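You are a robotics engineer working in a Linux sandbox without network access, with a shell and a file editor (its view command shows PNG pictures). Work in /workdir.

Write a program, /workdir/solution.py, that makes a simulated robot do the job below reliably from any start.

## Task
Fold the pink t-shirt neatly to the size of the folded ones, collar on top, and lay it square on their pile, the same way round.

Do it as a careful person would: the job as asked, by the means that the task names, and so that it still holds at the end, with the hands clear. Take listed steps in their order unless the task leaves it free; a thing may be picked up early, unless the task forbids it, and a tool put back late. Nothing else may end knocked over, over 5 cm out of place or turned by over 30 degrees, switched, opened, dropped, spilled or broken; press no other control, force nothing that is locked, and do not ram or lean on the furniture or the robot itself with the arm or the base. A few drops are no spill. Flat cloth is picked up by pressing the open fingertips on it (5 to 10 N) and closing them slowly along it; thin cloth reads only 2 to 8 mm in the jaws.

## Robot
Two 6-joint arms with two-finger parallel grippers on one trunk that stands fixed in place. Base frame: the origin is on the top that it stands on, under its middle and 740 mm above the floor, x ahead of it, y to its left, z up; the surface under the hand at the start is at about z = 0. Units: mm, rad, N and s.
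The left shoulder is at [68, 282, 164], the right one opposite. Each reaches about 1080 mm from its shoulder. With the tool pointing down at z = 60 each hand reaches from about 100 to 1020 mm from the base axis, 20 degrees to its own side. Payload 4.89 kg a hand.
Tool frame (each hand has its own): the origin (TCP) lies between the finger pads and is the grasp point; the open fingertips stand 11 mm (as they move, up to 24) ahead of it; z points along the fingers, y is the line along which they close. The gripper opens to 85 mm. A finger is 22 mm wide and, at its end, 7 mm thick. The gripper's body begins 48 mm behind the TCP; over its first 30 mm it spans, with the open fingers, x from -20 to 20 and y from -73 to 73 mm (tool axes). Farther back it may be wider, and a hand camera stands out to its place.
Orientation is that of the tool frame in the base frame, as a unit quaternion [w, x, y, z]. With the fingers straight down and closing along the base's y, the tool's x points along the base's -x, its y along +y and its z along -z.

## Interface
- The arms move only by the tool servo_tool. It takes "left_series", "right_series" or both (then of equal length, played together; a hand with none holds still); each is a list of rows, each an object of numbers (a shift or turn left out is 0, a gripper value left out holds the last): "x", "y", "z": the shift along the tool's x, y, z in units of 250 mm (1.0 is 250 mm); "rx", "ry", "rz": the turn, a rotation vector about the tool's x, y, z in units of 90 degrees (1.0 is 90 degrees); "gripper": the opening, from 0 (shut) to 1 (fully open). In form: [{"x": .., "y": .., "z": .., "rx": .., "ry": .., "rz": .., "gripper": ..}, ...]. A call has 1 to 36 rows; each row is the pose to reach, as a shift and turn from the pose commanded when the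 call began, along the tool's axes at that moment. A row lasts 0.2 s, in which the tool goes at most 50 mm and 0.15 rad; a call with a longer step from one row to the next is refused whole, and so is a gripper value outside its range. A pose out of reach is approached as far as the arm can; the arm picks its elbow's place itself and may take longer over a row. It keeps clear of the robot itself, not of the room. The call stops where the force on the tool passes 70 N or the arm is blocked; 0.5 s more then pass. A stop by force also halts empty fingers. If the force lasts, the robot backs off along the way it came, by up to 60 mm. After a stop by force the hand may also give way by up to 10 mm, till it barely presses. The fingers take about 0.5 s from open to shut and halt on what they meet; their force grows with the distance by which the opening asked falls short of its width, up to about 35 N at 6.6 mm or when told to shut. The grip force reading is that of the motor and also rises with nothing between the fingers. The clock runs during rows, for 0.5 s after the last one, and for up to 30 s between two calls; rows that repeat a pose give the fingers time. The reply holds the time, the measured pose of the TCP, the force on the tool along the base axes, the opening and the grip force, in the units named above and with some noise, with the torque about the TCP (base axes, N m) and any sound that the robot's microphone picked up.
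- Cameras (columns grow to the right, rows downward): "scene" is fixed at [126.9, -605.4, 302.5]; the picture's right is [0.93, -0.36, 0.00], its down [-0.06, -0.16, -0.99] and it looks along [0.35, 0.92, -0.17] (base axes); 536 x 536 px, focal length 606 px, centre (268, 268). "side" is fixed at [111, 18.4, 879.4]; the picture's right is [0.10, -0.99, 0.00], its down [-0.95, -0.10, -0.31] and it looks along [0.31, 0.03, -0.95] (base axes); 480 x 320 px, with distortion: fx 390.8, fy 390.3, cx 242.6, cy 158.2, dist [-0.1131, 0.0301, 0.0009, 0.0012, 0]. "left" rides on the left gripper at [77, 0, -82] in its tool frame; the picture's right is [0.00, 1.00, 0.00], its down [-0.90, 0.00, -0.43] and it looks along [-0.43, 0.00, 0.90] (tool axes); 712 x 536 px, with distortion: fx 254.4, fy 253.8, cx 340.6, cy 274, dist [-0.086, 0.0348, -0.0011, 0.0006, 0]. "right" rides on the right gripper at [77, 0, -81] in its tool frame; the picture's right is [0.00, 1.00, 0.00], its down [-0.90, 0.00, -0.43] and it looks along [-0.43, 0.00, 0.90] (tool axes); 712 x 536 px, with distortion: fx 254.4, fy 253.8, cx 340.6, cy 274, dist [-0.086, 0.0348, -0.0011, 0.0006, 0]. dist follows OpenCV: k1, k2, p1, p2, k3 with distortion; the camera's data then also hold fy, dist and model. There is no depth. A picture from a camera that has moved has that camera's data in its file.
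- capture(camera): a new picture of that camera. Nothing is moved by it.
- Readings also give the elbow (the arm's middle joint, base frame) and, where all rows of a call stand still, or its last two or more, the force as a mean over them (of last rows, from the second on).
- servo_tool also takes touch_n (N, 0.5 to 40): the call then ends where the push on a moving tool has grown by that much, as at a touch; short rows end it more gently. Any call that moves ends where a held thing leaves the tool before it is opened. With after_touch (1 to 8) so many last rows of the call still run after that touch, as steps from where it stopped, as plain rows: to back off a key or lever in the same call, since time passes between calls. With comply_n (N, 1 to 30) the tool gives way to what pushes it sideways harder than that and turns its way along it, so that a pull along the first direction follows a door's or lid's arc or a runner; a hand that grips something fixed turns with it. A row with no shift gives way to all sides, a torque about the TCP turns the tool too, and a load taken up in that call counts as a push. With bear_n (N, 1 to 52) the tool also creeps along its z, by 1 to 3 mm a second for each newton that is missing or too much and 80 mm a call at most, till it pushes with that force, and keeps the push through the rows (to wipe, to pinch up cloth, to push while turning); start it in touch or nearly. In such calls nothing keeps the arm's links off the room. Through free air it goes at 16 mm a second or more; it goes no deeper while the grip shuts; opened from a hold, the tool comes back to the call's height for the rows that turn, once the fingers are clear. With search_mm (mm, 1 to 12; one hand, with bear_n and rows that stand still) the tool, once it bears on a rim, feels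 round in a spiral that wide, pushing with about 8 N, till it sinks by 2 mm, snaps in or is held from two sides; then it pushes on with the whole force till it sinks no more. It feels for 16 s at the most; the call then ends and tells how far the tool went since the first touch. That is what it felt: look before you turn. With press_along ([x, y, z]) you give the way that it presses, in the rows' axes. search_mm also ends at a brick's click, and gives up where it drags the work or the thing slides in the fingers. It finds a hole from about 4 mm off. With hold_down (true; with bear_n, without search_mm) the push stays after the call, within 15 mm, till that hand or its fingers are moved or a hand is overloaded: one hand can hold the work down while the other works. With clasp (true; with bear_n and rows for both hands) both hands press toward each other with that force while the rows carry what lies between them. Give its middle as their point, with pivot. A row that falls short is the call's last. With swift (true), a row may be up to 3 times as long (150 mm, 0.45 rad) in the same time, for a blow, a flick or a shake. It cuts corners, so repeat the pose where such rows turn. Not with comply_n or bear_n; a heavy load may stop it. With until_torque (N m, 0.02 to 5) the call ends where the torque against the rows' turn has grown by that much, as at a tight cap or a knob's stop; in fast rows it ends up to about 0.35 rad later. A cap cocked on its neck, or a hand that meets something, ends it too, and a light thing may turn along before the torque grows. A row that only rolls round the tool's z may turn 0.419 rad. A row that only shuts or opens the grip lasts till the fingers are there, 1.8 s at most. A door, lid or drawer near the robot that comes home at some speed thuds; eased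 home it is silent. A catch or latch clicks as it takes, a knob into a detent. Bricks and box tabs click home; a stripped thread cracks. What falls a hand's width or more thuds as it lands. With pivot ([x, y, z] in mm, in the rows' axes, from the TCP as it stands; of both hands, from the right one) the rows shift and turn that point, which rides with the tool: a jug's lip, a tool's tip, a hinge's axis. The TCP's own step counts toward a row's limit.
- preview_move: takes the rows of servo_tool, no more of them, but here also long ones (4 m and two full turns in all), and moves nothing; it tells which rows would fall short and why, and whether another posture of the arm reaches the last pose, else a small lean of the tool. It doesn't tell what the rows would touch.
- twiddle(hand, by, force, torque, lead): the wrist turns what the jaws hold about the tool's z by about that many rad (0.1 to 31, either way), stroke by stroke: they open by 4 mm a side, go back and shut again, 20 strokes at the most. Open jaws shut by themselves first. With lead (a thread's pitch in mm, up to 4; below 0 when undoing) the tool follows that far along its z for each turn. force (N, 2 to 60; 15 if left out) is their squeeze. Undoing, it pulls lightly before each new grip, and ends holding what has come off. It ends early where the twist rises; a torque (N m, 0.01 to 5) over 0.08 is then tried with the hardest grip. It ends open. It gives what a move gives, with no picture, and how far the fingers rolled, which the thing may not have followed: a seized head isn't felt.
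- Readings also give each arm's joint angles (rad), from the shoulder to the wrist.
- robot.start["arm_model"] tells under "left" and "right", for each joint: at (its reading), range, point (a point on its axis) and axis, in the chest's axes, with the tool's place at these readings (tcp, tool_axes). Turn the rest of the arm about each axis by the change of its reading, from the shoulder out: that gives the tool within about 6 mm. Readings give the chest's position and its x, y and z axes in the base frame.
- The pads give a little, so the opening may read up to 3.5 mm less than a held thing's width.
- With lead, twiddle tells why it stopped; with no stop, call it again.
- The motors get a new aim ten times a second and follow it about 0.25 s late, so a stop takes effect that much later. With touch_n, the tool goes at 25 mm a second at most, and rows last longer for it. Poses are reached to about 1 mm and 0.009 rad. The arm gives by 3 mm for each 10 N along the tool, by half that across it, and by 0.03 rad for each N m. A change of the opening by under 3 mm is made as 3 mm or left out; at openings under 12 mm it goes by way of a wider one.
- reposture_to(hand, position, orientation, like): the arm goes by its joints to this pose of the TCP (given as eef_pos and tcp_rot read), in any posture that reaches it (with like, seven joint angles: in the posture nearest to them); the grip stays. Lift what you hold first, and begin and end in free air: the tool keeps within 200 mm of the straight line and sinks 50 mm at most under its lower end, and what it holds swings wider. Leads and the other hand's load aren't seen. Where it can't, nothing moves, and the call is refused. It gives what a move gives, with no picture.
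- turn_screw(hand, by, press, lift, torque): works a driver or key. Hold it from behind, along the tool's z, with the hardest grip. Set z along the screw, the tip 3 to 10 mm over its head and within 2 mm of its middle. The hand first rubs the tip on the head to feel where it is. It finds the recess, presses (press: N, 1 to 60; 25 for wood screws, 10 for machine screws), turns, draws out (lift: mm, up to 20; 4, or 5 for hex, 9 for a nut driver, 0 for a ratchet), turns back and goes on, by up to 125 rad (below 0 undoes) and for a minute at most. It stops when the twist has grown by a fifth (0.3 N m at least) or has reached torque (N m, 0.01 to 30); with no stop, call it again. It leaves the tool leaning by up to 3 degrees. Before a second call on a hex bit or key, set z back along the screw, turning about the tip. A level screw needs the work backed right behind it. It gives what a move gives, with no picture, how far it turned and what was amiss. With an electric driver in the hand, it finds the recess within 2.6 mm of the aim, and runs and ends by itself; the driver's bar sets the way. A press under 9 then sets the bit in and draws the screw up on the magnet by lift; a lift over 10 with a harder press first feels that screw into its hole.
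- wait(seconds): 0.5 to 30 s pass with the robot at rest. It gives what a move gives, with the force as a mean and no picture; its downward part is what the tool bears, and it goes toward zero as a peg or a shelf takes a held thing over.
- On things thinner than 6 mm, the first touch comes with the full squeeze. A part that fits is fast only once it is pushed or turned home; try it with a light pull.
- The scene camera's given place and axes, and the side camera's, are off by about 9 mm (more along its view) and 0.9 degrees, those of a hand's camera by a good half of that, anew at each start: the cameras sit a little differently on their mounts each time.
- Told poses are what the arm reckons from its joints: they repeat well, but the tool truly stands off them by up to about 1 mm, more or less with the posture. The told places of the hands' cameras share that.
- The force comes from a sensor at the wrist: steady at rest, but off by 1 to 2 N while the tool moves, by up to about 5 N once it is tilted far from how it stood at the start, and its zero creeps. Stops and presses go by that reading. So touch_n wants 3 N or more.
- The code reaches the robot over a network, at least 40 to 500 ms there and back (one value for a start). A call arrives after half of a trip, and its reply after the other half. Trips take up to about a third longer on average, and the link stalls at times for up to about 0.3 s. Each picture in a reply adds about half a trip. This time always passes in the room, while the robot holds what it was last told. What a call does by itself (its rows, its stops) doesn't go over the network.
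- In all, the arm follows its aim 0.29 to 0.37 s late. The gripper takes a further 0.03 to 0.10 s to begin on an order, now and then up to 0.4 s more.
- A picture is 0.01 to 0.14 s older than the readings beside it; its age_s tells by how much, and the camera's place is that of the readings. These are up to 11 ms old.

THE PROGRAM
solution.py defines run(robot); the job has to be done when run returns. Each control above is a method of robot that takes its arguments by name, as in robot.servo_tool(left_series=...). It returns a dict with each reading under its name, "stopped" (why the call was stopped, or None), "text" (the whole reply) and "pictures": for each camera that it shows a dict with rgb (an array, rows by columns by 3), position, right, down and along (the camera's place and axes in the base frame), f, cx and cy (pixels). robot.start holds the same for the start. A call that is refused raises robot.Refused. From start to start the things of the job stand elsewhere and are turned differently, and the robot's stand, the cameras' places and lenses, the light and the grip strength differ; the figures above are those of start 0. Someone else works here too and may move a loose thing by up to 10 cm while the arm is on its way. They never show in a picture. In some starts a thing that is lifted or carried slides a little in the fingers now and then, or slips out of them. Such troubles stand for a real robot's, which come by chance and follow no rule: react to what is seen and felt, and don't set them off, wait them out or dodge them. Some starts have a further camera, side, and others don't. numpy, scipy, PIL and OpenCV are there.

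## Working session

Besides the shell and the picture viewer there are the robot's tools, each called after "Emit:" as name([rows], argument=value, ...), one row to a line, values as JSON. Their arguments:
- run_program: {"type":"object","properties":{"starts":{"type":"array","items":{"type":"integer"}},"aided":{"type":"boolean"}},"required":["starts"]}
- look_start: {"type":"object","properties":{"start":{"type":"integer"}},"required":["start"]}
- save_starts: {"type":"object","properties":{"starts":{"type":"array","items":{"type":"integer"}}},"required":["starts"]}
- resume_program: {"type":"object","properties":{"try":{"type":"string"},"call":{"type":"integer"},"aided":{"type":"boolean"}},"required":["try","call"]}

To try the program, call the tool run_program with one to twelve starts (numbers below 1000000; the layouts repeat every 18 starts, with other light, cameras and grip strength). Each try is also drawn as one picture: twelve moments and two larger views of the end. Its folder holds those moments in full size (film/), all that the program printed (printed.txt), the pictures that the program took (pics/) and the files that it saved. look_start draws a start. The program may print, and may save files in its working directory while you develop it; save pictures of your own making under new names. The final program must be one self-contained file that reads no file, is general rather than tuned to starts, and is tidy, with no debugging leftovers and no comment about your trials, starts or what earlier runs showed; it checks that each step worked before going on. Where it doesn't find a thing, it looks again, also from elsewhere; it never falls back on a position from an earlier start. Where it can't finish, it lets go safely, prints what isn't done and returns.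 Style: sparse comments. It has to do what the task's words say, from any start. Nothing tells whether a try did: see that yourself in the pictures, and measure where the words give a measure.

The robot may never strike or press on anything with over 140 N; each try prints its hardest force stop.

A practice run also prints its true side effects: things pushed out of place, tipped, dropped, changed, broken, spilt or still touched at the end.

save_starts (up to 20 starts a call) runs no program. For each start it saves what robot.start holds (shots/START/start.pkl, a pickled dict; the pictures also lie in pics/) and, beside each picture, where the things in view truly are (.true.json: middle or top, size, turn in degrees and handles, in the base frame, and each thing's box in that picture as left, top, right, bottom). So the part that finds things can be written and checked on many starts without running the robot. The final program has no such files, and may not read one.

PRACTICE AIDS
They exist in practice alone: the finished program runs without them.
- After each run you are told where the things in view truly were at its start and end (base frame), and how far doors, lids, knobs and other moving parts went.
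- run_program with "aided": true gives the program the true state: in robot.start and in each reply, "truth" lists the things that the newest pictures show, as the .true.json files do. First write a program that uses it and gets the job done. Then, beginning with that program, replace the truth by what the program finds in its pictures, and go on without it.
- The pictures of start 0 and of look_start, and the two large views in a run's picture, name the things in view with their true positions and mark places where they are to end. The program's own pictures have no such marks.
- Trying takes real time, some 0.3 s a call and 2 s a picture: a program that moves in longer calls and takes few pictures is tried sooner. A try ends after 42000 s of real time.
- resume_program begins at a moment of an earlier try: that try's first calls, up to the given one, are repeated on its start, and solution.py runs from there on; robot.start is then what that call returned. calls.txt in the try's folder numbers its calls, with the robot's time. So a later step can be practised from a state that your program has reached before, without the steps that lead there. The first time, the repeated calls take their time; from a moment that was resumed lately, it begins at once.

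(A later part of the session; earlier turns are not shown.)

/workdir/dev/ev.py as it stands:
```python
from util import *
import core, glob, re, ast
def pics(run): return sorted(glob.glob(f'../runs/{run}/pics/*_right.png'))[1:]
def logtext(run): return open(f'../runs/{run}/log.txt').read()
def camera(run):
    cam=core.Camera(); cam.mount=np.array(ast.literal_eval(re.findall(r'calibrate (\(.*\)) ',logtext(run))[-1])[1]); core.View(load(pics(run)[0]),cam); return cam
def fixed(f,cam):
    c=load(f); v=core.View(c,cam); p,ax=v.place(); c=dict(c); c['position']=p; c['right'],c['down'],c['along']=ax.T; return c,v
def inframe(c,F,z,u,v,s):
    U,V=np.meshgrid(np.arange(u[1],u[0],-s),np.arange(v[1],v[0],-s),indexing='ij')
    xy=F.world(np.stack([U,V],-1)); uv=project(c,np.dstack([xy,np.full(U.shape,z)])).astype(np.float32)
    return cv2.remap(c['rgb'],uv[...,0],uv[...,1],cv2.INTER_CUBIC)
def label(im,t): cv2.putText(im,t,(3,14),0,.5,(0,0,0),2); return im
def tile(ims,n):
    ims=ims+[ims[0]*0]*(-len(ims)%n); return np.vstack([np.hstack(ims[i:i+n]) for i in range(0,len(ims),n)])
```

```bash
cd /workdir/dev; cat core.py
```

```text
"""Fold the pink t-shirt and lay it on the pile of folded ones.

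Both hands pinch the shirt along one fold line, lift it and lay it down in a zigzag, which
turns both sides under. They pinch that strip across its middle, so that it hangs doubled,
and lay it on the pile, collar end first.

A pose is [x, y, z, yaw, lean_x, lean_y]: the fingertips, the turn about the fingers and the
way the hand leans. A pair is the left pose and the right one. Units: mm, rad, N.
"""
from contextlib import suppress

import cv2
import numpy as np
from scipy.ndimage import binary_fill_holes, map_coordinates
from scipy.optimize import least_squares, minimize
from scipy.spatial import cKDTree
from scipy.spatial.distance import cdist
from scipy.spatial.transform import Rotation

HANDS = ("left", "right")
UP = np.array([0.0, 0.0, 1.0])
DOWN = Rotation.from_quat([0, 1, 0, 0])
QUARTER = np.pi / 2
TIP = 24            # fingertips ahead of the TCP
CAMERA_OUT = 77     # hand camera beside the TCP
WIDE_OPEN = 85
PARK = np.array([450.0, 270, 380, 0, 0, 0])
EMPTY = 1.5         # shut fingers read less than this without cloth
TOLERANCE = 25      # between the folded shirt and the pile
FLAP = 46           # from the strip's middle to that of a side turned under it


class Trouble(Exception):
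    """A step did not work."""


class Frame:
    """A place on the table: u runs along the heading, v to its left."""

    def __init__(self, origin, heading):
        self.origin, self.heading = np.array(origin, float), heading
        c, s = np.cos(heading), np.sin(heading)
        self.axes = np.array([[c, s], [-s, c]])

    def world(self, points):
        return self.origin + np.asarray(points) @ self.axes

    def local(self, points):
        return (points - self.origin) @ self.axes.T

    def pose(self, u, v, z, turn=0.0, lean=(0, 0)):
        return np.r_[self.world([u, v]), z, self.heading + turn, lean @ self.axes]


def rotation(pose):
    swing = Rotation.from_rotvec([-pose[5], pose[4], 0])
    return swing * Rotation.from_euler("z", pose[3]) * DOWN


def tips_ahead(opening):
    """How far the fingertips stand ahead of the TCP at an opening."""
    return TIP - 13 * (np.array(opening) / WIDE_OPEN) ** 2.6


def backed(pair, distance):
    """The pair drawn back along its fingers."""
    return np.array([p - distance * np.r_[rotation(p).apply(UP), 0, 0, 0] for p in pair])


def resample(keys, step, ease=True):
    """Pairs along the path through the keys, at most a step apart."""
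    keys = np.array(keys, float)
    legs = np.diff(keys, axis=0)
    turns = np.linalg.norm(legs[..., 3:], axis=2)
    lengths = np.maximum(np.linalg.norm(legs[..., :3], axis=2) + TIP * turns, 7.5 * step * turns)
    ends = np.r_[0, np.cumsum(lengths.max(axis=1) + 1e-6)]
    count = max(2, int(np.ceil(ends[-1] / step * (1.5 if ease else 1))))
    t = np.arange(1, count + 1) / count
    if ease:
        t = t * t * (3 - 2 * t)
    columns = [np.interp(t * ends[-1], ends, c) for c in keys.reshape(len(keys), -1).T]
    return np.array(columns).T.reshape(count, 2, 6)


# ---------------------------------------------------------------- room for the arms

def balls(*rods):
    """Rows of x, y, z, radius that fill rods given as (from, to, radius, count)."""
    return np.vstack([np.c_[a + np.outer(np.arange(n) / (n - 1), np.subtract(b, a)), np.full(n, r)]
                      for a, b, r, n in rods])


FINGERS = balls(([0, 0, 12], [0, 0, -40], 14, 3))
GRIPPER = balls(([0, -40, -60], [0, 40, -60], 20, 5), ([77, 0, -82], [60, 0, -100], 22, 2),
                ([-35, 0, -125], [-35, 0, -145], 22, 2), ([0, 0, -95], [0, 0, -262], 40, 7))
TRUNK = balls(([0, 0, 10], [0, 0, 80], 48, 3), ([0, 0, 100], [52, 0, 100], 28, 4),
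              ([25, 0, 120], [-80, 0, 570], 15, 16))


def arm_balls(side, pose):
    """The inner, middle and outer links at a pose, and how far it is beyond the joints' ranges."""
    base = np.array([60.0, 420 * side, 164])
    axes = rotation(pose).as_matrix()
    tcp = pose[:3] - TIP * axes[:, 2]
    wrist = tcp - 242 * axes[:, 2]
    dx, dy, _ = wrist - base
    radius = np.hypot(dx, dy)
    pan = np.arctan2(dy, dx) + side * np.arcsin(134 / max(radius, 135))
    ahead = np.array([np.cos(pan), np.sin(pan), 0])
    inward = side * np.array([ahead[1], -ahead[0], 0])
    link = side * np.cross(inward, axes[:, 2])
    link /= np.linalg.norm(link)
    bend = wrist - 100 * link
    out, up = (bend - base) @ ahead, bend[2] - base[2]
    span = np.hypot(out, up)
    chord = np.clip(span, 100, 816)
    lift = np.arctan2(up, out) + np.arccos((425 ** 2 + chord ** 2 - 392 ** 2) / (850 * chord))
    elbow = base + 425 * (np.cos(lift) * ahead + np.sin(lift) * UP)
    hand = np.vstack([GRIPPER, FINGERS])
    hand[:, :3] = tcp + hand[:, :3] @ axes.T
    inner = balls((base - 150 * UP, base + 20 * UP, 62, 7),
                  (base + 38 * inward, base + 158 * inward, 60, 6),
                  (base + 138 * inward, elbow + 138 * inward, 50, 14))
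    middle = balls((elbow + 27 * inward, elbow + 147 * inward, 55, 4),
                   (elbow + 7 * inward, bend - 127 * inward, 38, 12))
    outer = np.vstack([balls((bend - 147 * inward, bend, 40, 5),
                             (bend - 10 * link, wrist + 10 * link, 40, 4)), hand])
    beyond = max(span - 795, 150 - span, 160 - radius, 300 * (abs(pan - pose[3]) - 2.9))
    return inner, middle, outer, beyond


def gap(a, b):
    return (cdist(a[:, :3], b[:, :3]) - a[:, 3, None] - b[:, 3]).min()


def crowding(pair, wall, floor=0, margin=36):
    """By how much a pair lacks the room that it should have, item by item."""
    arms = [arm_balls(side, pose) for side, pose in zip((1, -1), pair)]
    moving = [np.vstack(arm[1:3]) for arm in arms]
    lacks = [20 - gap(*moving)]
    for (inner, _, outer, beyond), links, other in zip(arms, moving, arms[::-1]):
        body = outer[:-len(FINGERS)]
        lacks += [beyond, margin - gap(outer, inner), margin - gap(links, other[0]),
                  20 - gap(links, TRUNK), floor + 10 - (body[:, 2] - body[:, 3]).min(),
                  (links[:, 0] + links[:, 3]).max() + 25 - wall,
                  (links[:, 1] + links[:, 3]).max() - 490]
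    return np.maximum(lacks, 0)


def leaned(pair, wall, floor=0, margin=36):
    """The pair with the least lean and twist that give it room."""
    def changed(x):
        return pair + np.c_[np.zeros((2, 3)), x.reshape(2, 3) / [3, 1, 1]]

    def cost(x):
        return x @ x + 0.02 * np.sum(crowding(changed(x), wall, floor, margin) ** 2)

    if not crowding(pair, wall, floor, margin).any():
        return pair
    fits = [minimize(cost, np.array(guess * 2, float), method="BFGS",
                     options=dict(maxiter=40, gtol=1e-2, eps=1e-3))
            for guess in ([0, 0, 0], [0, 0.5, 0.5], [0, 0.3, 0.9])]
    return changed(min(fits, key=lambda fit: fit.fun).x)


# ---------------------------------------------------------------- moving

class Rig:
    def __init__(self, robot):
        self.robot, self.reply = robot, robot.start
        self.yaws = np.zeros(2)
        self.wall = np.inf
        self.trail = []

    def tool(self, hand):
        w, x, y, z = self.reply[hand + "_tcp_rot"]
        return np.array(self.reply[hand + "_eef_pos"], float), Rotation.from_quat([x, y, z, w])

    def here(self):
        pair = []
        for hand, last_yaw in zip(HANDS, self.yaws):
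            tcp, turn = self.tool(hand)
            back = -turn.apply(UP)
            lean = back[:2] / np.sinc(np.arccos(min(back[2], 1)) / np.pi)
            twist = (turn * rotation([0, 0, 0, last_yaw, *lean]).inv()).as_rotvec() @ back
            pair.append([*(tcp - TIP * back), last_yaw + twist, *lean])
        return np.array(pair)

    def widths(self):
        return np.array([self.reply[hand + "_grip_width"] for hand in HANDS])

    def series(self, pairs, openings=None, hands=HANDS):
        series = {}
        for hand in hands:
            tcp, turn = self.tool(hand)
            rows = series[hand + "_series"] = []
            spin = np.zeros(3)
            for i, pose in enumerate(pair[HANDS.index(hand)] for pair in pairs):
                goal = rotation(pose)
                shift = turn.inv().apply(pose[:3] - TIP * goal.apply(UP) - tcp) / 250
                last, spin = spin, (turn.inv() * goal).as_rotvec()
                if np.linalg.norm(spin - last) > np.pi:     # past half a turn
                    spin *= 1 - 2 * np.pi / np.linalg.norm(spin)
                values = map(float, [*shift, *spin / QUARTER])
                rows.append(dict(zip(("x", "y", "z", "rx", "ry", "rz"), values)))
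                if openings is not None:
                    rows[-1]["gripper"] = float(np.broadcast_to(openings, len(pairs))[i] / WIDE_OPEN)
        return series

    def play(self, pairs, openings=None, hands=HANDS, **options):
        try:
            self.reply = self.robot.servo_tool(**self.series(pairs, openings, hands), **options)
            stopped = self.reply["stopped"]
        except self.robot.Refused as refusal:
            self.reply, stopped = self.robot.wait(seconds=0.5), str(refusal)
        self.yaws = self.here()[:, 3] if stopped else np.array(pairs[-1])[:, 3]
        if stopped:
            raise Trouble(f"a move was stopped ({stopped})")
        if not options and np.abs(self.here() - pairs[-1])[:, :3].max() > 10:
            raise Trouble("a hand fell short of its place")

    def follow(self, keys, step=42, opening=None, rest=0):
        pairs = list(resample([self.here(), *keys], step))
        pairs += [pairs[-1]] * rest
        for i in range(0, len(pairs), 36):
            self.play(pairs[i:i + 36], opening)

    def lack(self, keys):
        return max(crowding(pair, self.wall).max() for pair in resample(keys, 40, ease=False))

    def reaches(self, keys):
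        """Whether the robot finds the path from here through the keys in reach."""
        pairs = resample([self.here(), *keys], 40, ease=False)
        picks = np.linspace(0, len(pairs) - 1, min(36, len(pairs))).round().astype(int)
        return "fall short" not in self.robot.preview_move(**self.series(pairs[picks]))["text"]

    def travel(self, goal, opening=None):
        """Take the empty hands to a pair by a way that has room."""
        here, goal = self.here(), np.array(goal, float)
        allowed = 8 + max(crowding(here, self.wall).max(), crowding(goal, self.wall).max())
        open_air = np.array([PARK, [450, -200, 380, (here[1, 3] + goal[1, 3]) / 2, 0, 0]])
        outward = here + [150, 0, 100, 0, 0, 0]
        for via in ([], [[goal[0], here[1]]], [[here[0], goal[1]]], [outward], [open_air],
                    [outward, [PARK, outward[1]], open_air, [PARK, goal[1]]]):
            if self.lack([here, *via, goal]) <= allowed and self.reaches([*via, goal]):
                return self.follow([*via, goal], opening=opening, rest=1)
        raise Trouble("there is no clear way for the hands")

    def pinch(self, opening):
        """Press the open fingertips on the cloth and close them slowly along it."""
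        hands, gaps = HANDS, np.linspace(opening, 14, 6)[1:]
        growth = tips_ahead(gaps) - tips_ahead(opening)
        for force in (7, 9, 10):
            self.play([self.here()] * 4, opening, hands, bear_n=force)
            self.play([backed(self.here(), d) for d in growth], gaps, hands, bear_n=force)
            self.play([self.here()] * 2, [7, 0], hands)
            empty = self.widths() < EMPTY
            if not empty.any():
                return
            hands = [hand for hand, missed in zip(HANDS, empty) if missed]
            raised = np.where(empty[:, None], backed(self.here(), 8), self.here())
            self.play([raised] * 5, [0, 0, opening, opening, opening], hands)
        raise Trouble("the fingers get no hold of the shirt")

    def carry(self, keys, step, rest=0):
        self.trail.append(self.here())
        self.follow(keys, step, 0, rest)
        if self.widths().min() < EMPTY:
            raise Trouble("the shirt slipped out of the fingers")

    def lay(self, keys, retreat):
        """The last leg of a carry, which is finished even if a hand loses the cloth."""
        try:
            self.carry(keys, 35)
        except Trouble:
            if self.widths().min() >= EMPTY:
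                raise
            self.follow(keys[-1:], 35, 0)
        self.let_go(retreat)

    def let_go(self, retreat=(0, 0)):
        """Open the fingers a little, and wide once they have risen off the cloth."""
        rises = np.array([0.5, 1.5, 4, 9, 18, 32, 60, 90])
        start = self.here() + [*retreat, 0, 0, 0, 0]
        self.play([backed(start, d) for d in rises], np.interp(rises, [20, 60], [20, 60]))
        self.trail = []

    def put_back(self):
        """Take whatever is still held back the way it came, and let go."""
        if self.trail:
            with suppress(Trouble):
                self.follow(self.trail[::-1], 35)
        if self.trail or self.here()[:, 2].min() < 50:
            self.let_go()


# ---------------------------------------------------------------- seeing

def hue_mask(view, hue, spread):
    return (np.abs((view.hue - hue + 180) % 360 - 180) < spread) & view.coloured


def pink(view):
    return hue_mask(view, 325, 35)


def biggest(mask):
    """The largest patch of a mask with its holes filled, and its border as columns and rows."""
    contours, _ = cv2.findContours(mask.astype(np.uint8), cv2.RETR_EXTERNAL, cv2.CHAIN_APPROX_NONE)
    patch = np.zeros(mask.shape, np.uint8)
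    if not contours:
        return patch, np.zeros((0, 2), int)
    border = max(contours, key=cv2.contourArea)
    return cv2.drawContours(patch, [border], 0, 1, cv2.FILLED), border[:, 0]


def grown(mask, pixels):
    return cv2.dilate(mask.astype(np.uint8), np.ones((2 * pixels + 1,) * 2, np.uint8)) > 0


class Camera:
    """What is learnt about the right hand's camera: its colour cast and how it sits on its mount."""

    def __init__(self):
        self.grey = None
        self.mount = np.zeros(6)


class View:
    def __init__(self, picture, camera):
        self.picture, self.camera = picture, camera
        rgb = cv2.GaussianBlur(picture["rgb"].astype(np.float32) / 255, (3, 3), 0)
        if camera.grey is None:
            pale = (rgb.min(axis=2) > 0.65 * rgb.max(axis=2)) & (rgb.max(axis=2) > 0.3)
            camera.grey = np.median(rgb[pale], axis=0)
        self.hue, tint, light = cv2.split(cv2.cvtColor(rgb / camera.grey, cv2.COLOR_RGB2HSV))
        self.coloured = (tint > 0.27) & (light > 0.3)
        _, parts = cv2.connectedComponents(((light < 0.45) & ~self.coloured).astype(np.uint8))
        self.hidden = grown(np.isin(parts, parts[-1][parts[-1] > 0]), 9)
        self.clear = ~self.hidden
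        self.clear[[0, 1, -2, -1]] = self.clear[:, [0, 1, -2, -1]] = False
        self.lens = np.array([[picture["f"], 0, picture["cx"]],
                              [0, picture.get("fy", picture["f"]), picture["cy"]], [0, 0, 1]])
< truncated lines 345-382 >
...sfit(views, colour):
    """A function of a height: how far each view's outline lies from the others', in pixels."""
    edges, fields = [], []
    for view in views:
        patch, _ = biggest(view.patch(colour) | view.hidden & colour(view))
        outside, inside = (cv2.distanceTransform(m, cv2.DIST_L2, 5) for m in (1 - patch, patch))
        fields.append(np.where(patch, 1 - inside, outside))
        edges.append(view.edge(colour)[::4])

    def misfit(z):
        errors = [np.zeros(1)]
        for view, edge in zip(views, edges):
            for other, field in zip(views, fields):
                if other is not view and len(edge):
                    points = view.to_table(edge, z)
                    errors.append(other.sample(field, points, z) * other.sample(other.clear, points, z))
        return np.concatenate(errors)

    return misfit


def calibrate(views):
    """Correct the camera's mount so that the views agree on the flat shirt. True if they then do."""
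    camera, misfit = views[0].camera, edge_misfit(views, pink)

    def errors(mount):
        camera.mount = mount
        return np.r_[misfit(3), mount / 4]

    fit = least_squares(errors, np.full(6, 0.1), loss="soft_l1", diff_step=1e-2, max_nfev=40)
    if np.percentile(np.abs(errors(fit.x)), 85) < 1.5 and np.abs(fit.x).max() < 20:
        return True
    camera.mount = np.zeros(6)
    return False


CELL = 1.5
GRID = np.stack(np.meshgrid(np.arange(-50, 900, CELL), np.arange(-750, 600, CELL)), axis=-1)


def top_view(views, colour, z):
    """The cells of the grid that most views show in a colour, and those that any view shows."""
    seen = [view.sample(view.clear, GRID, z) for view in views]
    votes = sum(s * view.sample(view.patch(colour), GRID, z) for s, view in zip(seen, views))
    return votes > 0.52 * sum(seen) + 1e-3, sum(seen) > 0.5


class Garment:
    """An outline on the table, in a frame that runs from its straight end to its collar."""

    def __init__(self, points, colour, z, expected=None):
        self.colour, self.z = colour, z
        tree, middle = cKDTree(points), cv2.moments(points.astype(np.float32))
        self.area = middle["m00"]
        centre = np.array([middle["m10"], middle["m01"]]) / self.area

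        def lopsided(heading):
            frame = Frame(centre, heading)
            return np.mean(tree.query(frame.world(frame.local(points[::3]) * [1, -1]))[0])

        turns = np.arange(-90, 90, 2) if expected is None else np.arange(-30, 30, 2)
        heading = min((expected or 0) + np.radians(turns), key=lopsided)
        heading = min(heading + np.radians(np.arange(-2, 2, 0.1)), key=lopsided)
        u = Frame(centre, heading).local(points)[:, 0]
        if expected is None and np.sum(u > u.max() - 10) > np.sum(u < u.min() + 10):
            heading, u = heading - np.copysign(np.pi, heading), -u
        end = np.median(u[u < u.min() + 6])
        self.frame = Frame(Frame(centre, heading).world([end, 0]), heading)
        self.outline = self.frame.local(points)
        self.length = u.max() - end
        self.width = np.ptp(self.outline[:, 1])

    def points(self):
        return self.frame.world(self.outline)

    def middle(self):
        return self.frame.world([self.length / 2, 0])

    def shift_to(self, frame):
        return np.linalg.norm(frame.world(self.outline) - self.points(), axis=1).max()

    def sides(self, u):
        """Where its right and left edges are, that far along it."""
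        v = self.outline[np.abs(self.outline[:, 0] - u) < 8, 1]
        return v.min(), v.max()

    def track(self, view):
        """The frame that fits the part of its outline in a view, or None if none does."""
        edge = view.edge(self.colour)[::3]
        if len(edge) < 30:
            return None
        points, tree = view.to_table(edge, self.z), cKDTree(self.outline)

        def frame(x):
            return Frame(self.frame.origin + x[:2], self.frame.heading + x[2] / 100)

        def errors(x):
            return tree.query(frame(x).local(points))[0]

        for shift in (np.zeros(2), points.mean(axis=0) - self.points().mean(axis=0)):
            fit = least_squares(errors, np.r_[shift, 0] + 0.5, loss="soft_l1", diff_step=0.05)
            if np.percentile(errors(fit.x), 75) < 4:
                return frame(fit.x)
        return None


def whole(mask, seen, colour, z, expected=None):
    """The largest patch of a top view as a garment, if all of it was seen."""
    patch, border = biggest(mask)
    if patch.sum() * CELL ** 2 < 100 ** 2 or np.sum(grown(patch, 2) & ~seen) > 60:
        return None
    return Garment(GRID[border[:, 1], border[:, 0]], colour, z, expected)


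def find_shirt(views, z, expected=None):
    return whole(*top_view(views, pink, z), pink, z, expected)


def find_wall(views, shirt):
    """How far ahead the plain table top reaches."""
    coloured, seen = top_view(views, lambda view: view.coloured & ~pink(view), 0)
    lane = np.abs(GRID[:, 0, 1]) < 200
    plain = (seen & ~coloured)[lane].sum(axis=0) > 0.5 * seen[lane].sum(axis=0)
    ahead = GRID[0, :, 0]
    return ahead[~plain & (ahead > shirt.points()[:, 0].max())].min(initial=ahead[-1])


def spot_pile(views, wall):
    """Roughly where the pile is, and the colour of its top shirt."""
    mask, _ = top_view(views, lambda view: view.coloured & ~pink(view), 30)
    mask &= ~top_view(views, pink, 30)[0] & (GRID[..., 0] < wall - 60) & (GRID[..., 0] > 80)
    patch, _ = biggest(cv2.erode(mask.astype(np.uint8), np.ones((31, 31), np.uint8)))
    if patch.sum() * CELL ** 2 < 70 ** 2:
        return None
    cells = GRID[patch > 0]
    view = max(views, key=lambda v: v.sample(v.clear & v.coloured, cells, 30).sum())
    hue = np.median(view.sample(view.hue, cells, 30))
    return cells.mean(axis=0), lambda v: hue_mask(v, hue, 14)


def find_pile(views, colour):
    misfit = edge_misfit(views, colour)
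    z = min(np.arange(5, 130, 1.0), key=lambda height: np.minimum(np.abs(misfit(height)), 6).mean())
    return whole(*top_view(views, colour, z), colour, z)


# ---------------------------------------------------------------- the job

def across(frame, u, v, z):
    """The hands side by side across a strip, leaning apart, their cameras outward."""
    return np.array([frame.pose(u, v + side * FLAP, z, -side * QUARTER, (0, side * 0.155))
                     for side in (1, -1)])


class Job:
    def __init__(self, robot):
        self.robot, self.rig, self.camera = robot, Rig(robot), Camera()
        self.spread = self.pile = None

    def snap(self):
        return View(self.robot.capture(camera="right")["pictures"]["right"], self.camera)

    def look(self, x, y, z, yaw):
        """A view with the right camera over a spot, and the left hand out of the way."""
        pair = np.array([PARK, Frame([x, y], yaw).pose(CAMERA_OUT, 0, z)])
        self.rig.travel(leaned(pair, self.rig.wall), WIDE_OPEN)
        return self.snap()

    def survey(self):
        """Find the spread shirt, the far end of the table and the pile."""
        for dy, z in ((0, 450), (-80, 480), (40, 420)):
            views = [self.look(500, 30 + dy, z - 30, 2.7), self.look(380, dy - 20, z, QUARTER),
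                     self.look(270, dy - 80, z, 0)]
            self.spread = calibrate([*views, self.look(280, dy, 150, 0)]) and find_shirt(views, 3)
            if self.spread:
                self.rig.wall = find_wall(views, self.spread)
                self.pile = self.measure_pile(views)
                if self.pile:
                    return
        raise Trouble("the shirt or the pile is not to be seen")

    def measure_pile(self, views):
        spotted = spot_pile(views, self.rig.wall)
        if not spotted:
            return None
        (x, y), colour = spotted
        x = np.clip(x, 340, self.rig.wall - 180)
        close = [self.look(x - 30, y + 70, 260, 0), self.look(x + 40, y - 50, 260, QUARTER)]
        return find_pile(close, colour)

    def find_again(self, middle, heading, z):
        """The shirt near where it should lie, from as many sides as it takes."""
        x, y = np.clip(middle - [0, 45], [370, -450], [self.rig.wall - 180, 10])
        views = []
        for spot in ((x, y, 320, QUARTER), (x - 90, y - 40, 430, 0), (x + 60, y, 420, 2.7),
                     (x, y - 100, 460, QUARTER)):
            views.append(self.look(*spot))
            shirt = find_shirt(views, z, heading)
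            if shirt:
                return shirt
        raise Trouble("the shirt is not to be seen")

    def take_hold(self, shirt, pair, opening, doubt):
        """Pinch the shirt at a pair of poses, after a last look whether it is still there."""
        self.rig.travel(backed(pair, 60), opening)
        if doubt:
            now = shirt.track(self.snap())
            if now is None or shirt.shift_to(now) > 12:
                raise Trouble("the shirt seems to have been moved")
        self.rig.follow([pair], 30)
        self.rig.pinch(opening)

    def strip_frame(self):
        """Where the shirt is to lie with its sides turned under."""
        x = min(195, self.rig.wall - self.spread.length - 40)
        return Frame([x, max(60, self.pile.points()[:, 1].max() + 130)], 0)

    def side_fold_plan(self, shirt):
        """Where to pinch the right fold line, and the legs of the zigzag."""
        rig, strip = self.rig, self.strip_frame()
        half = self.pile.width / 2 - 3
        hang = self.spread.width / 2 + half + 3
        sleeve_end = 2 * half - self.spread.width / 2 - 7
        crest = 2 * half - 6
        grips = np.array([self.spread.length - 47, 25])
        if shirt.width > 0.9 * self.spread.width:
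            line, height = np.full(2, 3 - half), 6
        else:       # folded before, but too wide
            grips[0] = shirt.length - 40
            line, height = np.array([shirt.sides(u)[0] + 12 for u in grips]), 16
        plans = []
        for turns in ([0, 0], [0, np.pi]):
            def pair(frame, v, z, lean=0.0, slack=-1):
                u, v = grips + [-slack, slack], np.broadcast_to(v, 2)
                return np.array([frame.pose(u[i], v[i], z, turns[i], (0, lean)) for i in (0, 1)])

            hold = pair(shirt.frame, line, height, slack=0)
            legs = [[pair(shirt.frame, line + 7, 40)],
                    [pair(shirt.frame, line + 69, 200), pair(strip, sleeve_end, hang)],
                    [pair(strip, sleeve_end + 15, hang - 30), pair(strip, half + 38, crest)],
                    [pair(strip, half - 2, crest), pair(strip, 12 - half, 14, -0.4)]]
            plans.append((rig.lack([backed(hold, 80), hold, *sum(legs, [])]), hold, legs))
        lack, hold, legs = min(plans, key=lambda plan: plan[0] + crowding(plan[1], rig.wall).sum())
        if lack > 20:
            raise Trouble("there is no room to fold the shirt")
        return hold, legs

    def fold_sides(self, shirt, doubt):
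        hold, (test, lift, out, back) = self.side_fold_plan(shirt)
        self.take_hold(shirt, hold, 36, doubt)
        self.rig.carry(test, 25)
        self.rig.carry(lift, 45)
        self.rig.carry(out, 40, rest=2)
        self.rig.lay(back, (0, 0))

    def laying_plan(self, drop, first=()):
        """The pairs at which the doubled strip hangs over the pile, touches it and lies on it."""
        pile, rig = self.pile, self.rig
        top = pile.z + 11
        over = across(pile.frame, pile.length + 45, 2, top + drop + 18)
        touching = across(pile.frame, pile.length, 2, top + drop - 28)
        lying = across(pile.frame, 27, 2, top + 15)
        for margin in (36, 42, 50):
            hang = leaned(over, rig.wall, 0, margin)
            keys = [hang, hang + touching - over, leaned(lying, rig.wall, top + 22, margin)]
            away = backed(keys[-1], 90)
            if rig.lack([*keys, away]) < 15 and rig.reaches([*first, *keys, away]):
                return keys
        raise Trouble("the hands cannot reach the pile")

    def pile_has_moved(self, hang):
        """Look at the pile past the hanging shirt, and note where it is now."""
        now = self.pile.track(self.snap())
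        if now is None:
            self.rig.carry([leaned(hang + [20, 0, 90, 0, 0, 0], self.rig.wall)], 35, rest=2)
            now = self.pile.track(self.snap())
            self.rig.carry([hang], 35, rest=2)
        if now is None or self.pile.shift_to(now) < 9:
            return False
        self.pile.frame = now
        return True

    def stack(self, strip, doubt):
        rig, drop, opening = self.rig, strip.length / 2, 58
        u = drop - 4
        v = np.mean(strip.sides(u))
        hold = across(strip.frame, u, v, 5)
        test, lift = across(strip.frame, u + 2, v, 45), across(strip.frame, u + 20, v, drop + 58)
        rig.travel(backed(hold, 60), opening)
        hang, *down = self.laying_plan(drop, [lift])
        self.take_hold(strip, hold, opening, doubt)
        rig.carry([test], 25)
        rig.carry([lift], 40)
        for _ in range(4):
            rig.carry([hang], 45, rest=2)
            if not self.pile_has_moved(hang):
                return rig.lay(down, -5 * self.pile.frame.axes[0])
            hang, *down = self.laying_plan(drop)
        raise Trouble("the pile keeps moving")

    def inspect(self):
        pile = self.pile
        packet = self.find_again(pile.middle(), pile.frame.heading, pile.z + 32)
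        outline = pile.frame.local(packet.points())
        low, high = (end(outline, axis=0) - end(pile.outline, axis=0) for end in (np.min, np.max))
        edges, size = np.abs([low, high]).max(), np.abs(high - low).max()
        report = f"edges within {edges:.0f} mm and size within {size:.0f} mm of the pile's"
        if max(edges, size) > TOLERANCE:
            raise Trouble(f"the shirt does not lie neatly on the pile: {report}")
        print("Done:", report)

    def do(self):
        self.survey()
        shirt, doubt = self.spread, True
        for _ in range(7):
            if abs(shirt.length - self.spread.length) > 40:
                raise Trouble("the shirt lies crumpled")
            try:
                if shirt.width < self.pile.width + 15:
                    self.stack(shirt, doubt)
                    break
                self.fold_sides(shirt, doubt)
                strip = self.strip_frame()
                shirt, doubt = self.find_again(strip.world([shirt.length / 2, 0]), 0.0, 12), True
            except Trouble as trouble:
                print("Looking again:", trouble)
                self.rig.put_back()
                last, shirt = shirt, self.find_again(shirt.middle(), shirt.frame.heading, shirt.z)
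                doubt = last.shift_to(shirt.frame) > 6
        else:
            raise Trouble("the shirt could not be folded and stacked")
        self.inspect()


def run(robot):
    job = Job(robot)
    try:
        job.do()
    except (Trouble, robot.Refused) as trouble:
        print("Not done:", trouble)
        with suppress(Trouble, robot.Refused):
            job.rig.put_back()
```

```bash
cd /workdir/dev; cat x6.py; cat res.py; cat build.py; cat dbg.py; python res.py 014 -2
```

```text
rep("sleeve_end = 2 * half - self.spread.width / 2 - 7","sleeve_end = 2 * half - self.spread.width / 2 - P['tuck']")
rep("v + side * FLAP, z, -side * QUARTER, (0, side * 0.155)","v + side * P['flap'], z, -side * QUARTER, (0, side * (69 - P['flap']) / 150)")
rep("pile.length + 45, 2,","pile.length + 45 + P['T'], 2,")
rep("touching = across(pile.frame, pile.length, 2,","touching = across(pile.frame, pile.length + P['T'], 2,")
rep("            away = backed(keys[-1], 90)\n","            away = backed(keys[-1], 90); keys.insert(2, (keys[1] + keys[2]) / 2 + np.r_[-P['arc'] * pile.frame.axes[0], P['arc'], 0, 0, 0])\n")
#---
P={}
def dev(robot):
    def after(j,k):
        i=[4,2,5,11,9,7,13,17,3,10,15,1].index(k)
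        P.update(zip(("tuck","flap"),((7,46),(19,41))[i%2])); P.update(zip(("T","arc"),((0,0),(25,0),(15,16))[i%3]))
        log("# variant",k,f"f{P['flap']}_T{P['T']}_a{P['arc']}")
    hooks(robot,after); _run(robot)
import sys
from ev import *
from kin import PILES
n=sys.argv[1]; runs=[r.split('/')[-1] for r in sorted(glob.glob(f'../runs/{n}_start*'),key=lambda r:int(r.split('start')[-1]))]
ims=[]; obl=[]
for run in runs:
    try: L=logtext(run)
    except Exception: continue
    s=int(run.split('start')[-1]); x,y,a=PILES[s%18]; F=core.Frame([x,y],np.radians(a))
    var=re.findall(r'# variant \d+ (\w+)',L); var=var[0] if var else ''
    pk=re.findall(r'# truth packet corners (.*) own (.*) neck (.*) top (.*)',L); st=re.findall(r'# truth strip corners (.*) own',L)
    if len(pics(run))<8: continue
    ps=pics(run); k=int(sys.argv[2]) if len(sys.argv)>2 else -3
    c,v=fixed(ps[k],camera(run)); sc=.75
    g=core.find_shirt([v],62,F.heading); pw=re.findall(r'servo_tool 2  t .*\], ([\d.]+), \d+\) .*\], ([\d.]+), \d+\)',L)
    sw=re.findall(r'# find_shirt .*\[\(20, (.*?)\), \(100.*\(170, (.*?)\), \(250.*\(340, (.*?)\)',L); sw=[round(-np.subtract(*eval(t))) for t in sw[-1]] if sw else ''
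    if g and pk:
        q=F.local(g.points()); w=lambda u:(lambda t:(round(t.min()),round(t.max())))(q[abs(q[:,0]-u)<8,1]) if (abs(q[:,0]-u)<8).any() else None
        so=re.findall(r'# truth strip corners (.*) own (.*) neck (.*) top (.*)',L)[-1]
        us=np.arange(q[:,0].min()+15,q[:,0].max()-35,5); e=np.array([w(u) for u in us]); out=(round(np.median(e[:,0])-q[:,1].min()),round(q[:,1].max()-np.median(e[:,1])))
        print(s,var,'strip',sw,'own',[p[1] for p in eval(so[1])],'n',eval(so[2])[1],'g',*['/'.join(p) for p in pw],'| u',round(q[:,0].min()),round(q[:,0].max()),'v',round(q[:,1].min()),round(q[:,1].max()),'W',round(np.ptp(q[:,1])),'out',out,'neck',pk[0][2],'top',pk[0][3],'hem',eval(pk[0][1])[:2])
    else: print(s,var,'no packet')
    im=inframe(c,F,64,(-125,125),(-125,125),sc)
    cv2.rectangle(im,(int(35/sc),int(25.5/sc)),(int(215/sc),int(224.5/sc)),(0,0,255),1)
    ims.append(label(im,f'{s} {var}'))
    c,v=fixed(ps[-1],camera(run)); p=np.clip(project(c,[x,y,45]).astype(int),0,535); im=np.pad(c["rgb"],((200,200),(200,200),(0,0)))[p[1]+200-80:p[1]+200+80,p[0]+200-167:p[0]+200+167]
    obl.append(label(np.ascontiguousarray(im),f'{s} {var}'))
save('../view/a.png',tile(ims,4)); save('../view/b.png',tile(obl,4))
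import sys
s=open('core.py').read()
def rep(a,b):
    global s
    assert s.count(a)==1,(s.count(a),a)
    s=s.replace(a,b)
exec(open(sys.argv[1]).read().split("#---")[0])
open('../solution.py','w').write(s+open('dbg.py').read()+open(sys.argv[1]).read().split("#---")[1])
compile(open('../solution.py').read(),'s','exec')


# ================= dev only
import time as _time, traceback as _tb
def log(*a):
    with open("log.txt","a") as f: f.write(" ".join(str(x) for x in a)+"\n")
class Spy:
    def __init__(s,r): s._r=r; s.start=r.start; s.Refused=r.Refused; s.n=0
    def __getattr__(s,name):
        fn=getattr(s._r,name)
        def call(**kw):
            t0=_time.time(); r=fn(**kw); s.n+=1
            if name=="preview_move":
                if "fall short" in r["text"]: log(s.n,"preview",r["text"][:300])
            elif name=="capture": log(s.n,"capture",kw["camera"]); s.truth=r.get("truth")
            else:
                log(s.n,name,len(kw.get("left_series",kw.get("right_series",[]))),kw.get("bear_n",""),"t",r["t"],"real",round(_time.time()-t0),r["stopped"] or "",*[(np.round(r[h+"_eef_pos"]).astype(int).tolist(),np.round(r[h+"_contact_force"]).astype(int).tolist(),r[h+"_grip_width"],round(r[h+"_grasp_force"])) for h in HANDS])
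                extra=[l for l in r["text"].split("\n") if l.strip() and not l.startswith(("t:","left_","right_","chest","left joints","right joints"))]
                if extra: log("     ",extra)
            return r
        return call
def desc(g):
    if not g: return None
    return dict(o=g.frame.origin.round(1).tolist(),mid=g.frame.world([g.length/2,0]).round(1).tolist(),deg=round(float(np.degrees(g.frame.heading)),1),L=round(float(g.length),1),W=round(float(g.width),1),z=float(g.z))
def wrap(obj,name,show):
    fn=getattr(obj,name) if not isinstance(obj,dict) else obj[name]
    def w(*a,**k):
        t0=_time.time(); r=fn(*a,**k); log("#",name,show(r,*a),f"{_time.time()-t0:.1f}s"); return r
    if isinstance(obj,dict): obj[name]=w
    else: setattr(obj,name,w)
G=globals()
wrap(G,"calibrate",lambda r,v:(r,v[0].camera.mount.round(1).tolist()))
wrap(G,"find_shirt",lambda r,*a:(desc(r),r and [(u,*np.round(r.sides(u)).tolist()) for u in (20,100,170,250,340) if u<r.length-10]))
wrap(G,"find_pile",lambda r,*a:desc(r))
wrap(G,"find_wall",lambda r,*a:r)
wrap(Garment,"track",lambda r,g,v:r and ((r.origin-g.frame.origin).round(1).tolist(),round(float(np.degrees(r.heading-g.frame.heading)),1)))
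wrap(Job,"laying_plan",lambda r,j,*a:(np.round(r[0][:,3:],2).tolist(),np.round(r[-1][:,3:],2).tolist()))
_run=run
def run(robot):
    try: dev(Spy(robot))
    except Exception: log(_tb.format_exc()); print(_tb.format_exc()[-150:])
PILES={0:(280,-343,4),1:(266,-321,-16),2:(402,-329,-6),3:(426,-355,-18),4:(196,-200,37),5:(472,-341,-13),6:(353,-317,11),7:(251,-269,-5),8:(343,-367,0),9:(365,-399,-30),10:(352,-380,-4),11:(282,-391,35),12:(267,-283,-7),13:(258,-242,-22),14:(264,-293,6),15:(310,-401,0),16:(326,-349,15),17:(382,-413,36)}
def layout(j): return min(PILES,key=lambda k:np.hypot(*(j.pile.middle()-PILES[k][:2]))+abs(np.degrees(j.pile.frame.heading)-PILES[k][2]))
def tell(robot,frame,tag):
    for t in getattr(robot,"truth",None) or []:
        if t["name"].startswith("pink"):
            f=lambda c:np.round(frame.local(np.array(c)[...,:2])).astype(int).tolist()
            log("# truth",tag,"corners",f(t["corners"]),"own",f(t["own_corners"]),"neck",f(t["neck"]),"top",t["top_z"])
def extra_looks(j,robot):
    x,y=j.pile.middle()
    tell(robot,j.pile.frame,"packet")
    F=j.pile.frame; a=np.clip(F.heading,-0.3,0.3)
    for z in (190,25): j.rig.travel(np.array([PARK,Frame([max(x,330),y],a).pose(0,150,z,-QUARTER,(0,0.55))]),85)
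    j.snap()
def hooks(robot,after_survey):
    sv,st,ins=Job.survey,Job.stack,Job.inspect
    def survey(j): sv(j); after_survey(j,layout(j))
    def stack(j,strip,doubt): tell(robot,strip.frame,"strip"); return st(j,strip,doubt)
    def inspect(j):
        try: ins(j)
        finally:
            with suppress(Trouble): extra_looks(j,robot)
    Job.survey,Job.stack,Job.inspect=survey,stack,inspect
40 f46_T0_a0 strip [173, 166, 159] own [33, -26, 57, -52] n 3 g 4.0/4.4 8.0/8.4 | u -98 101 v -99 86 W 185 out (4, 5) neck [182, 2] top 79.0 hem [[178, 68], [164, -55]]
43 f41_T15_a16 strip [173, 169, 166] own [33, -33, 53, -50] n 3 g 3.3/5.9 7.0/6.7 85.1/85.1 | u -95 107 v -97 91 W 188 out (7, 9) neck [188, 0] top 83.0 hem [[184, 40], [170, -43]]
45 f46_T25_a0 strip [170, 168, 161] own [31, -31, 54, -42] n 4 g 3.3/4.4 7.3/8.4 | u -93 103 v -91 97 W 188 out (5, 6) neck [185, 5] top 76.0 hem [[187, 76], [177, -52]]
47 f41_T0_a0 strip [172, 165, 161] own [32, -32, 56, -51] n 6 g 3.3/3.6 8.4/6.9 | u -92 98 v -99 86 W 185 out (8, 5) neck [178, -4] top 84.0 hem [[168, 38], [158, -38]]
49 f46_T0_a0 strip [171, 170, 161] own [33, -34, 54, -45] n 3 g 4.0/3.1 7.9/7.9 | u -98 104 v -92 97 W 190 out (6, 8) neck [186, 8] top 77.0 hem [[178, 80], [167, -54]]
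53 f41_T25_a0 strip [171, 166, 159] own [34, -29, 57, -53] n 3 g 4.7/4.3 7.9/7.2 | u -95 98 v -87 87 W 174 out (4, 4) neck [184, 1] top 76.0 hem [[183, 54], [171, -45]]
55 f41_T15_a16 strip [169, 168, 162] own [33, -30, 54, -50] n 3 g 3.2/4.0 8.4/7.2 | u -101 107 v -97 84 W 182 out (7, 6) neck [186, -5] top 81.0 hem [[189, 53], [176, -56]]
56 f41_T25_a0 strip [174, 165, 161] own [34, -33, 55, -53] n 5 g 6.0/3.9 8.3/7.5 | u -91 103 v -93 89 W 182 out (7, 7) neck [188, 2] top 78.0 hem [[190, 56], [178, -38]]
57 f46_T15_a16 strip [173, 173, 173] own [43, -32, 42, -37] n -2 g 3.2/3.2 8.8/6.9 | u -95 103 v -94 102 W 197 out (9, 10) neck [189, -3] top 80.0 hem [[180, 63], [171, -36]]
59 f46_T15_a16 strip [171, 171, 171] own [40, -29, 40, -37] n -2 g 3.0/4.8 8.9/8.5 | u -95 100 v -89 104 W 193 out (3, 15) neck [187, -2] top 82.0 hem [[179, 71], [151, -39]]
64 f41_T0_a0 strip [172, 169, 160] own [31, -32, 54, -53] n 6 g 3.2/3.5 8.4/8.4 85.3/85.3 | u -93 97 v -97 84 W 182 out (9, 3) neck [183, 2] top 81.0 hem [[159, 43], [150, -30]]
69 f46_T25_a0 strip [171, 173, 164] own [36, -29, 52, -41] n 1 g 6.5/5.9 8.1/8.9 | u -96 102 v -106 90 W 196 out (12, 4) neck [187, -10] top 80.0 hem [[184, 47], [172, -49]]
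```

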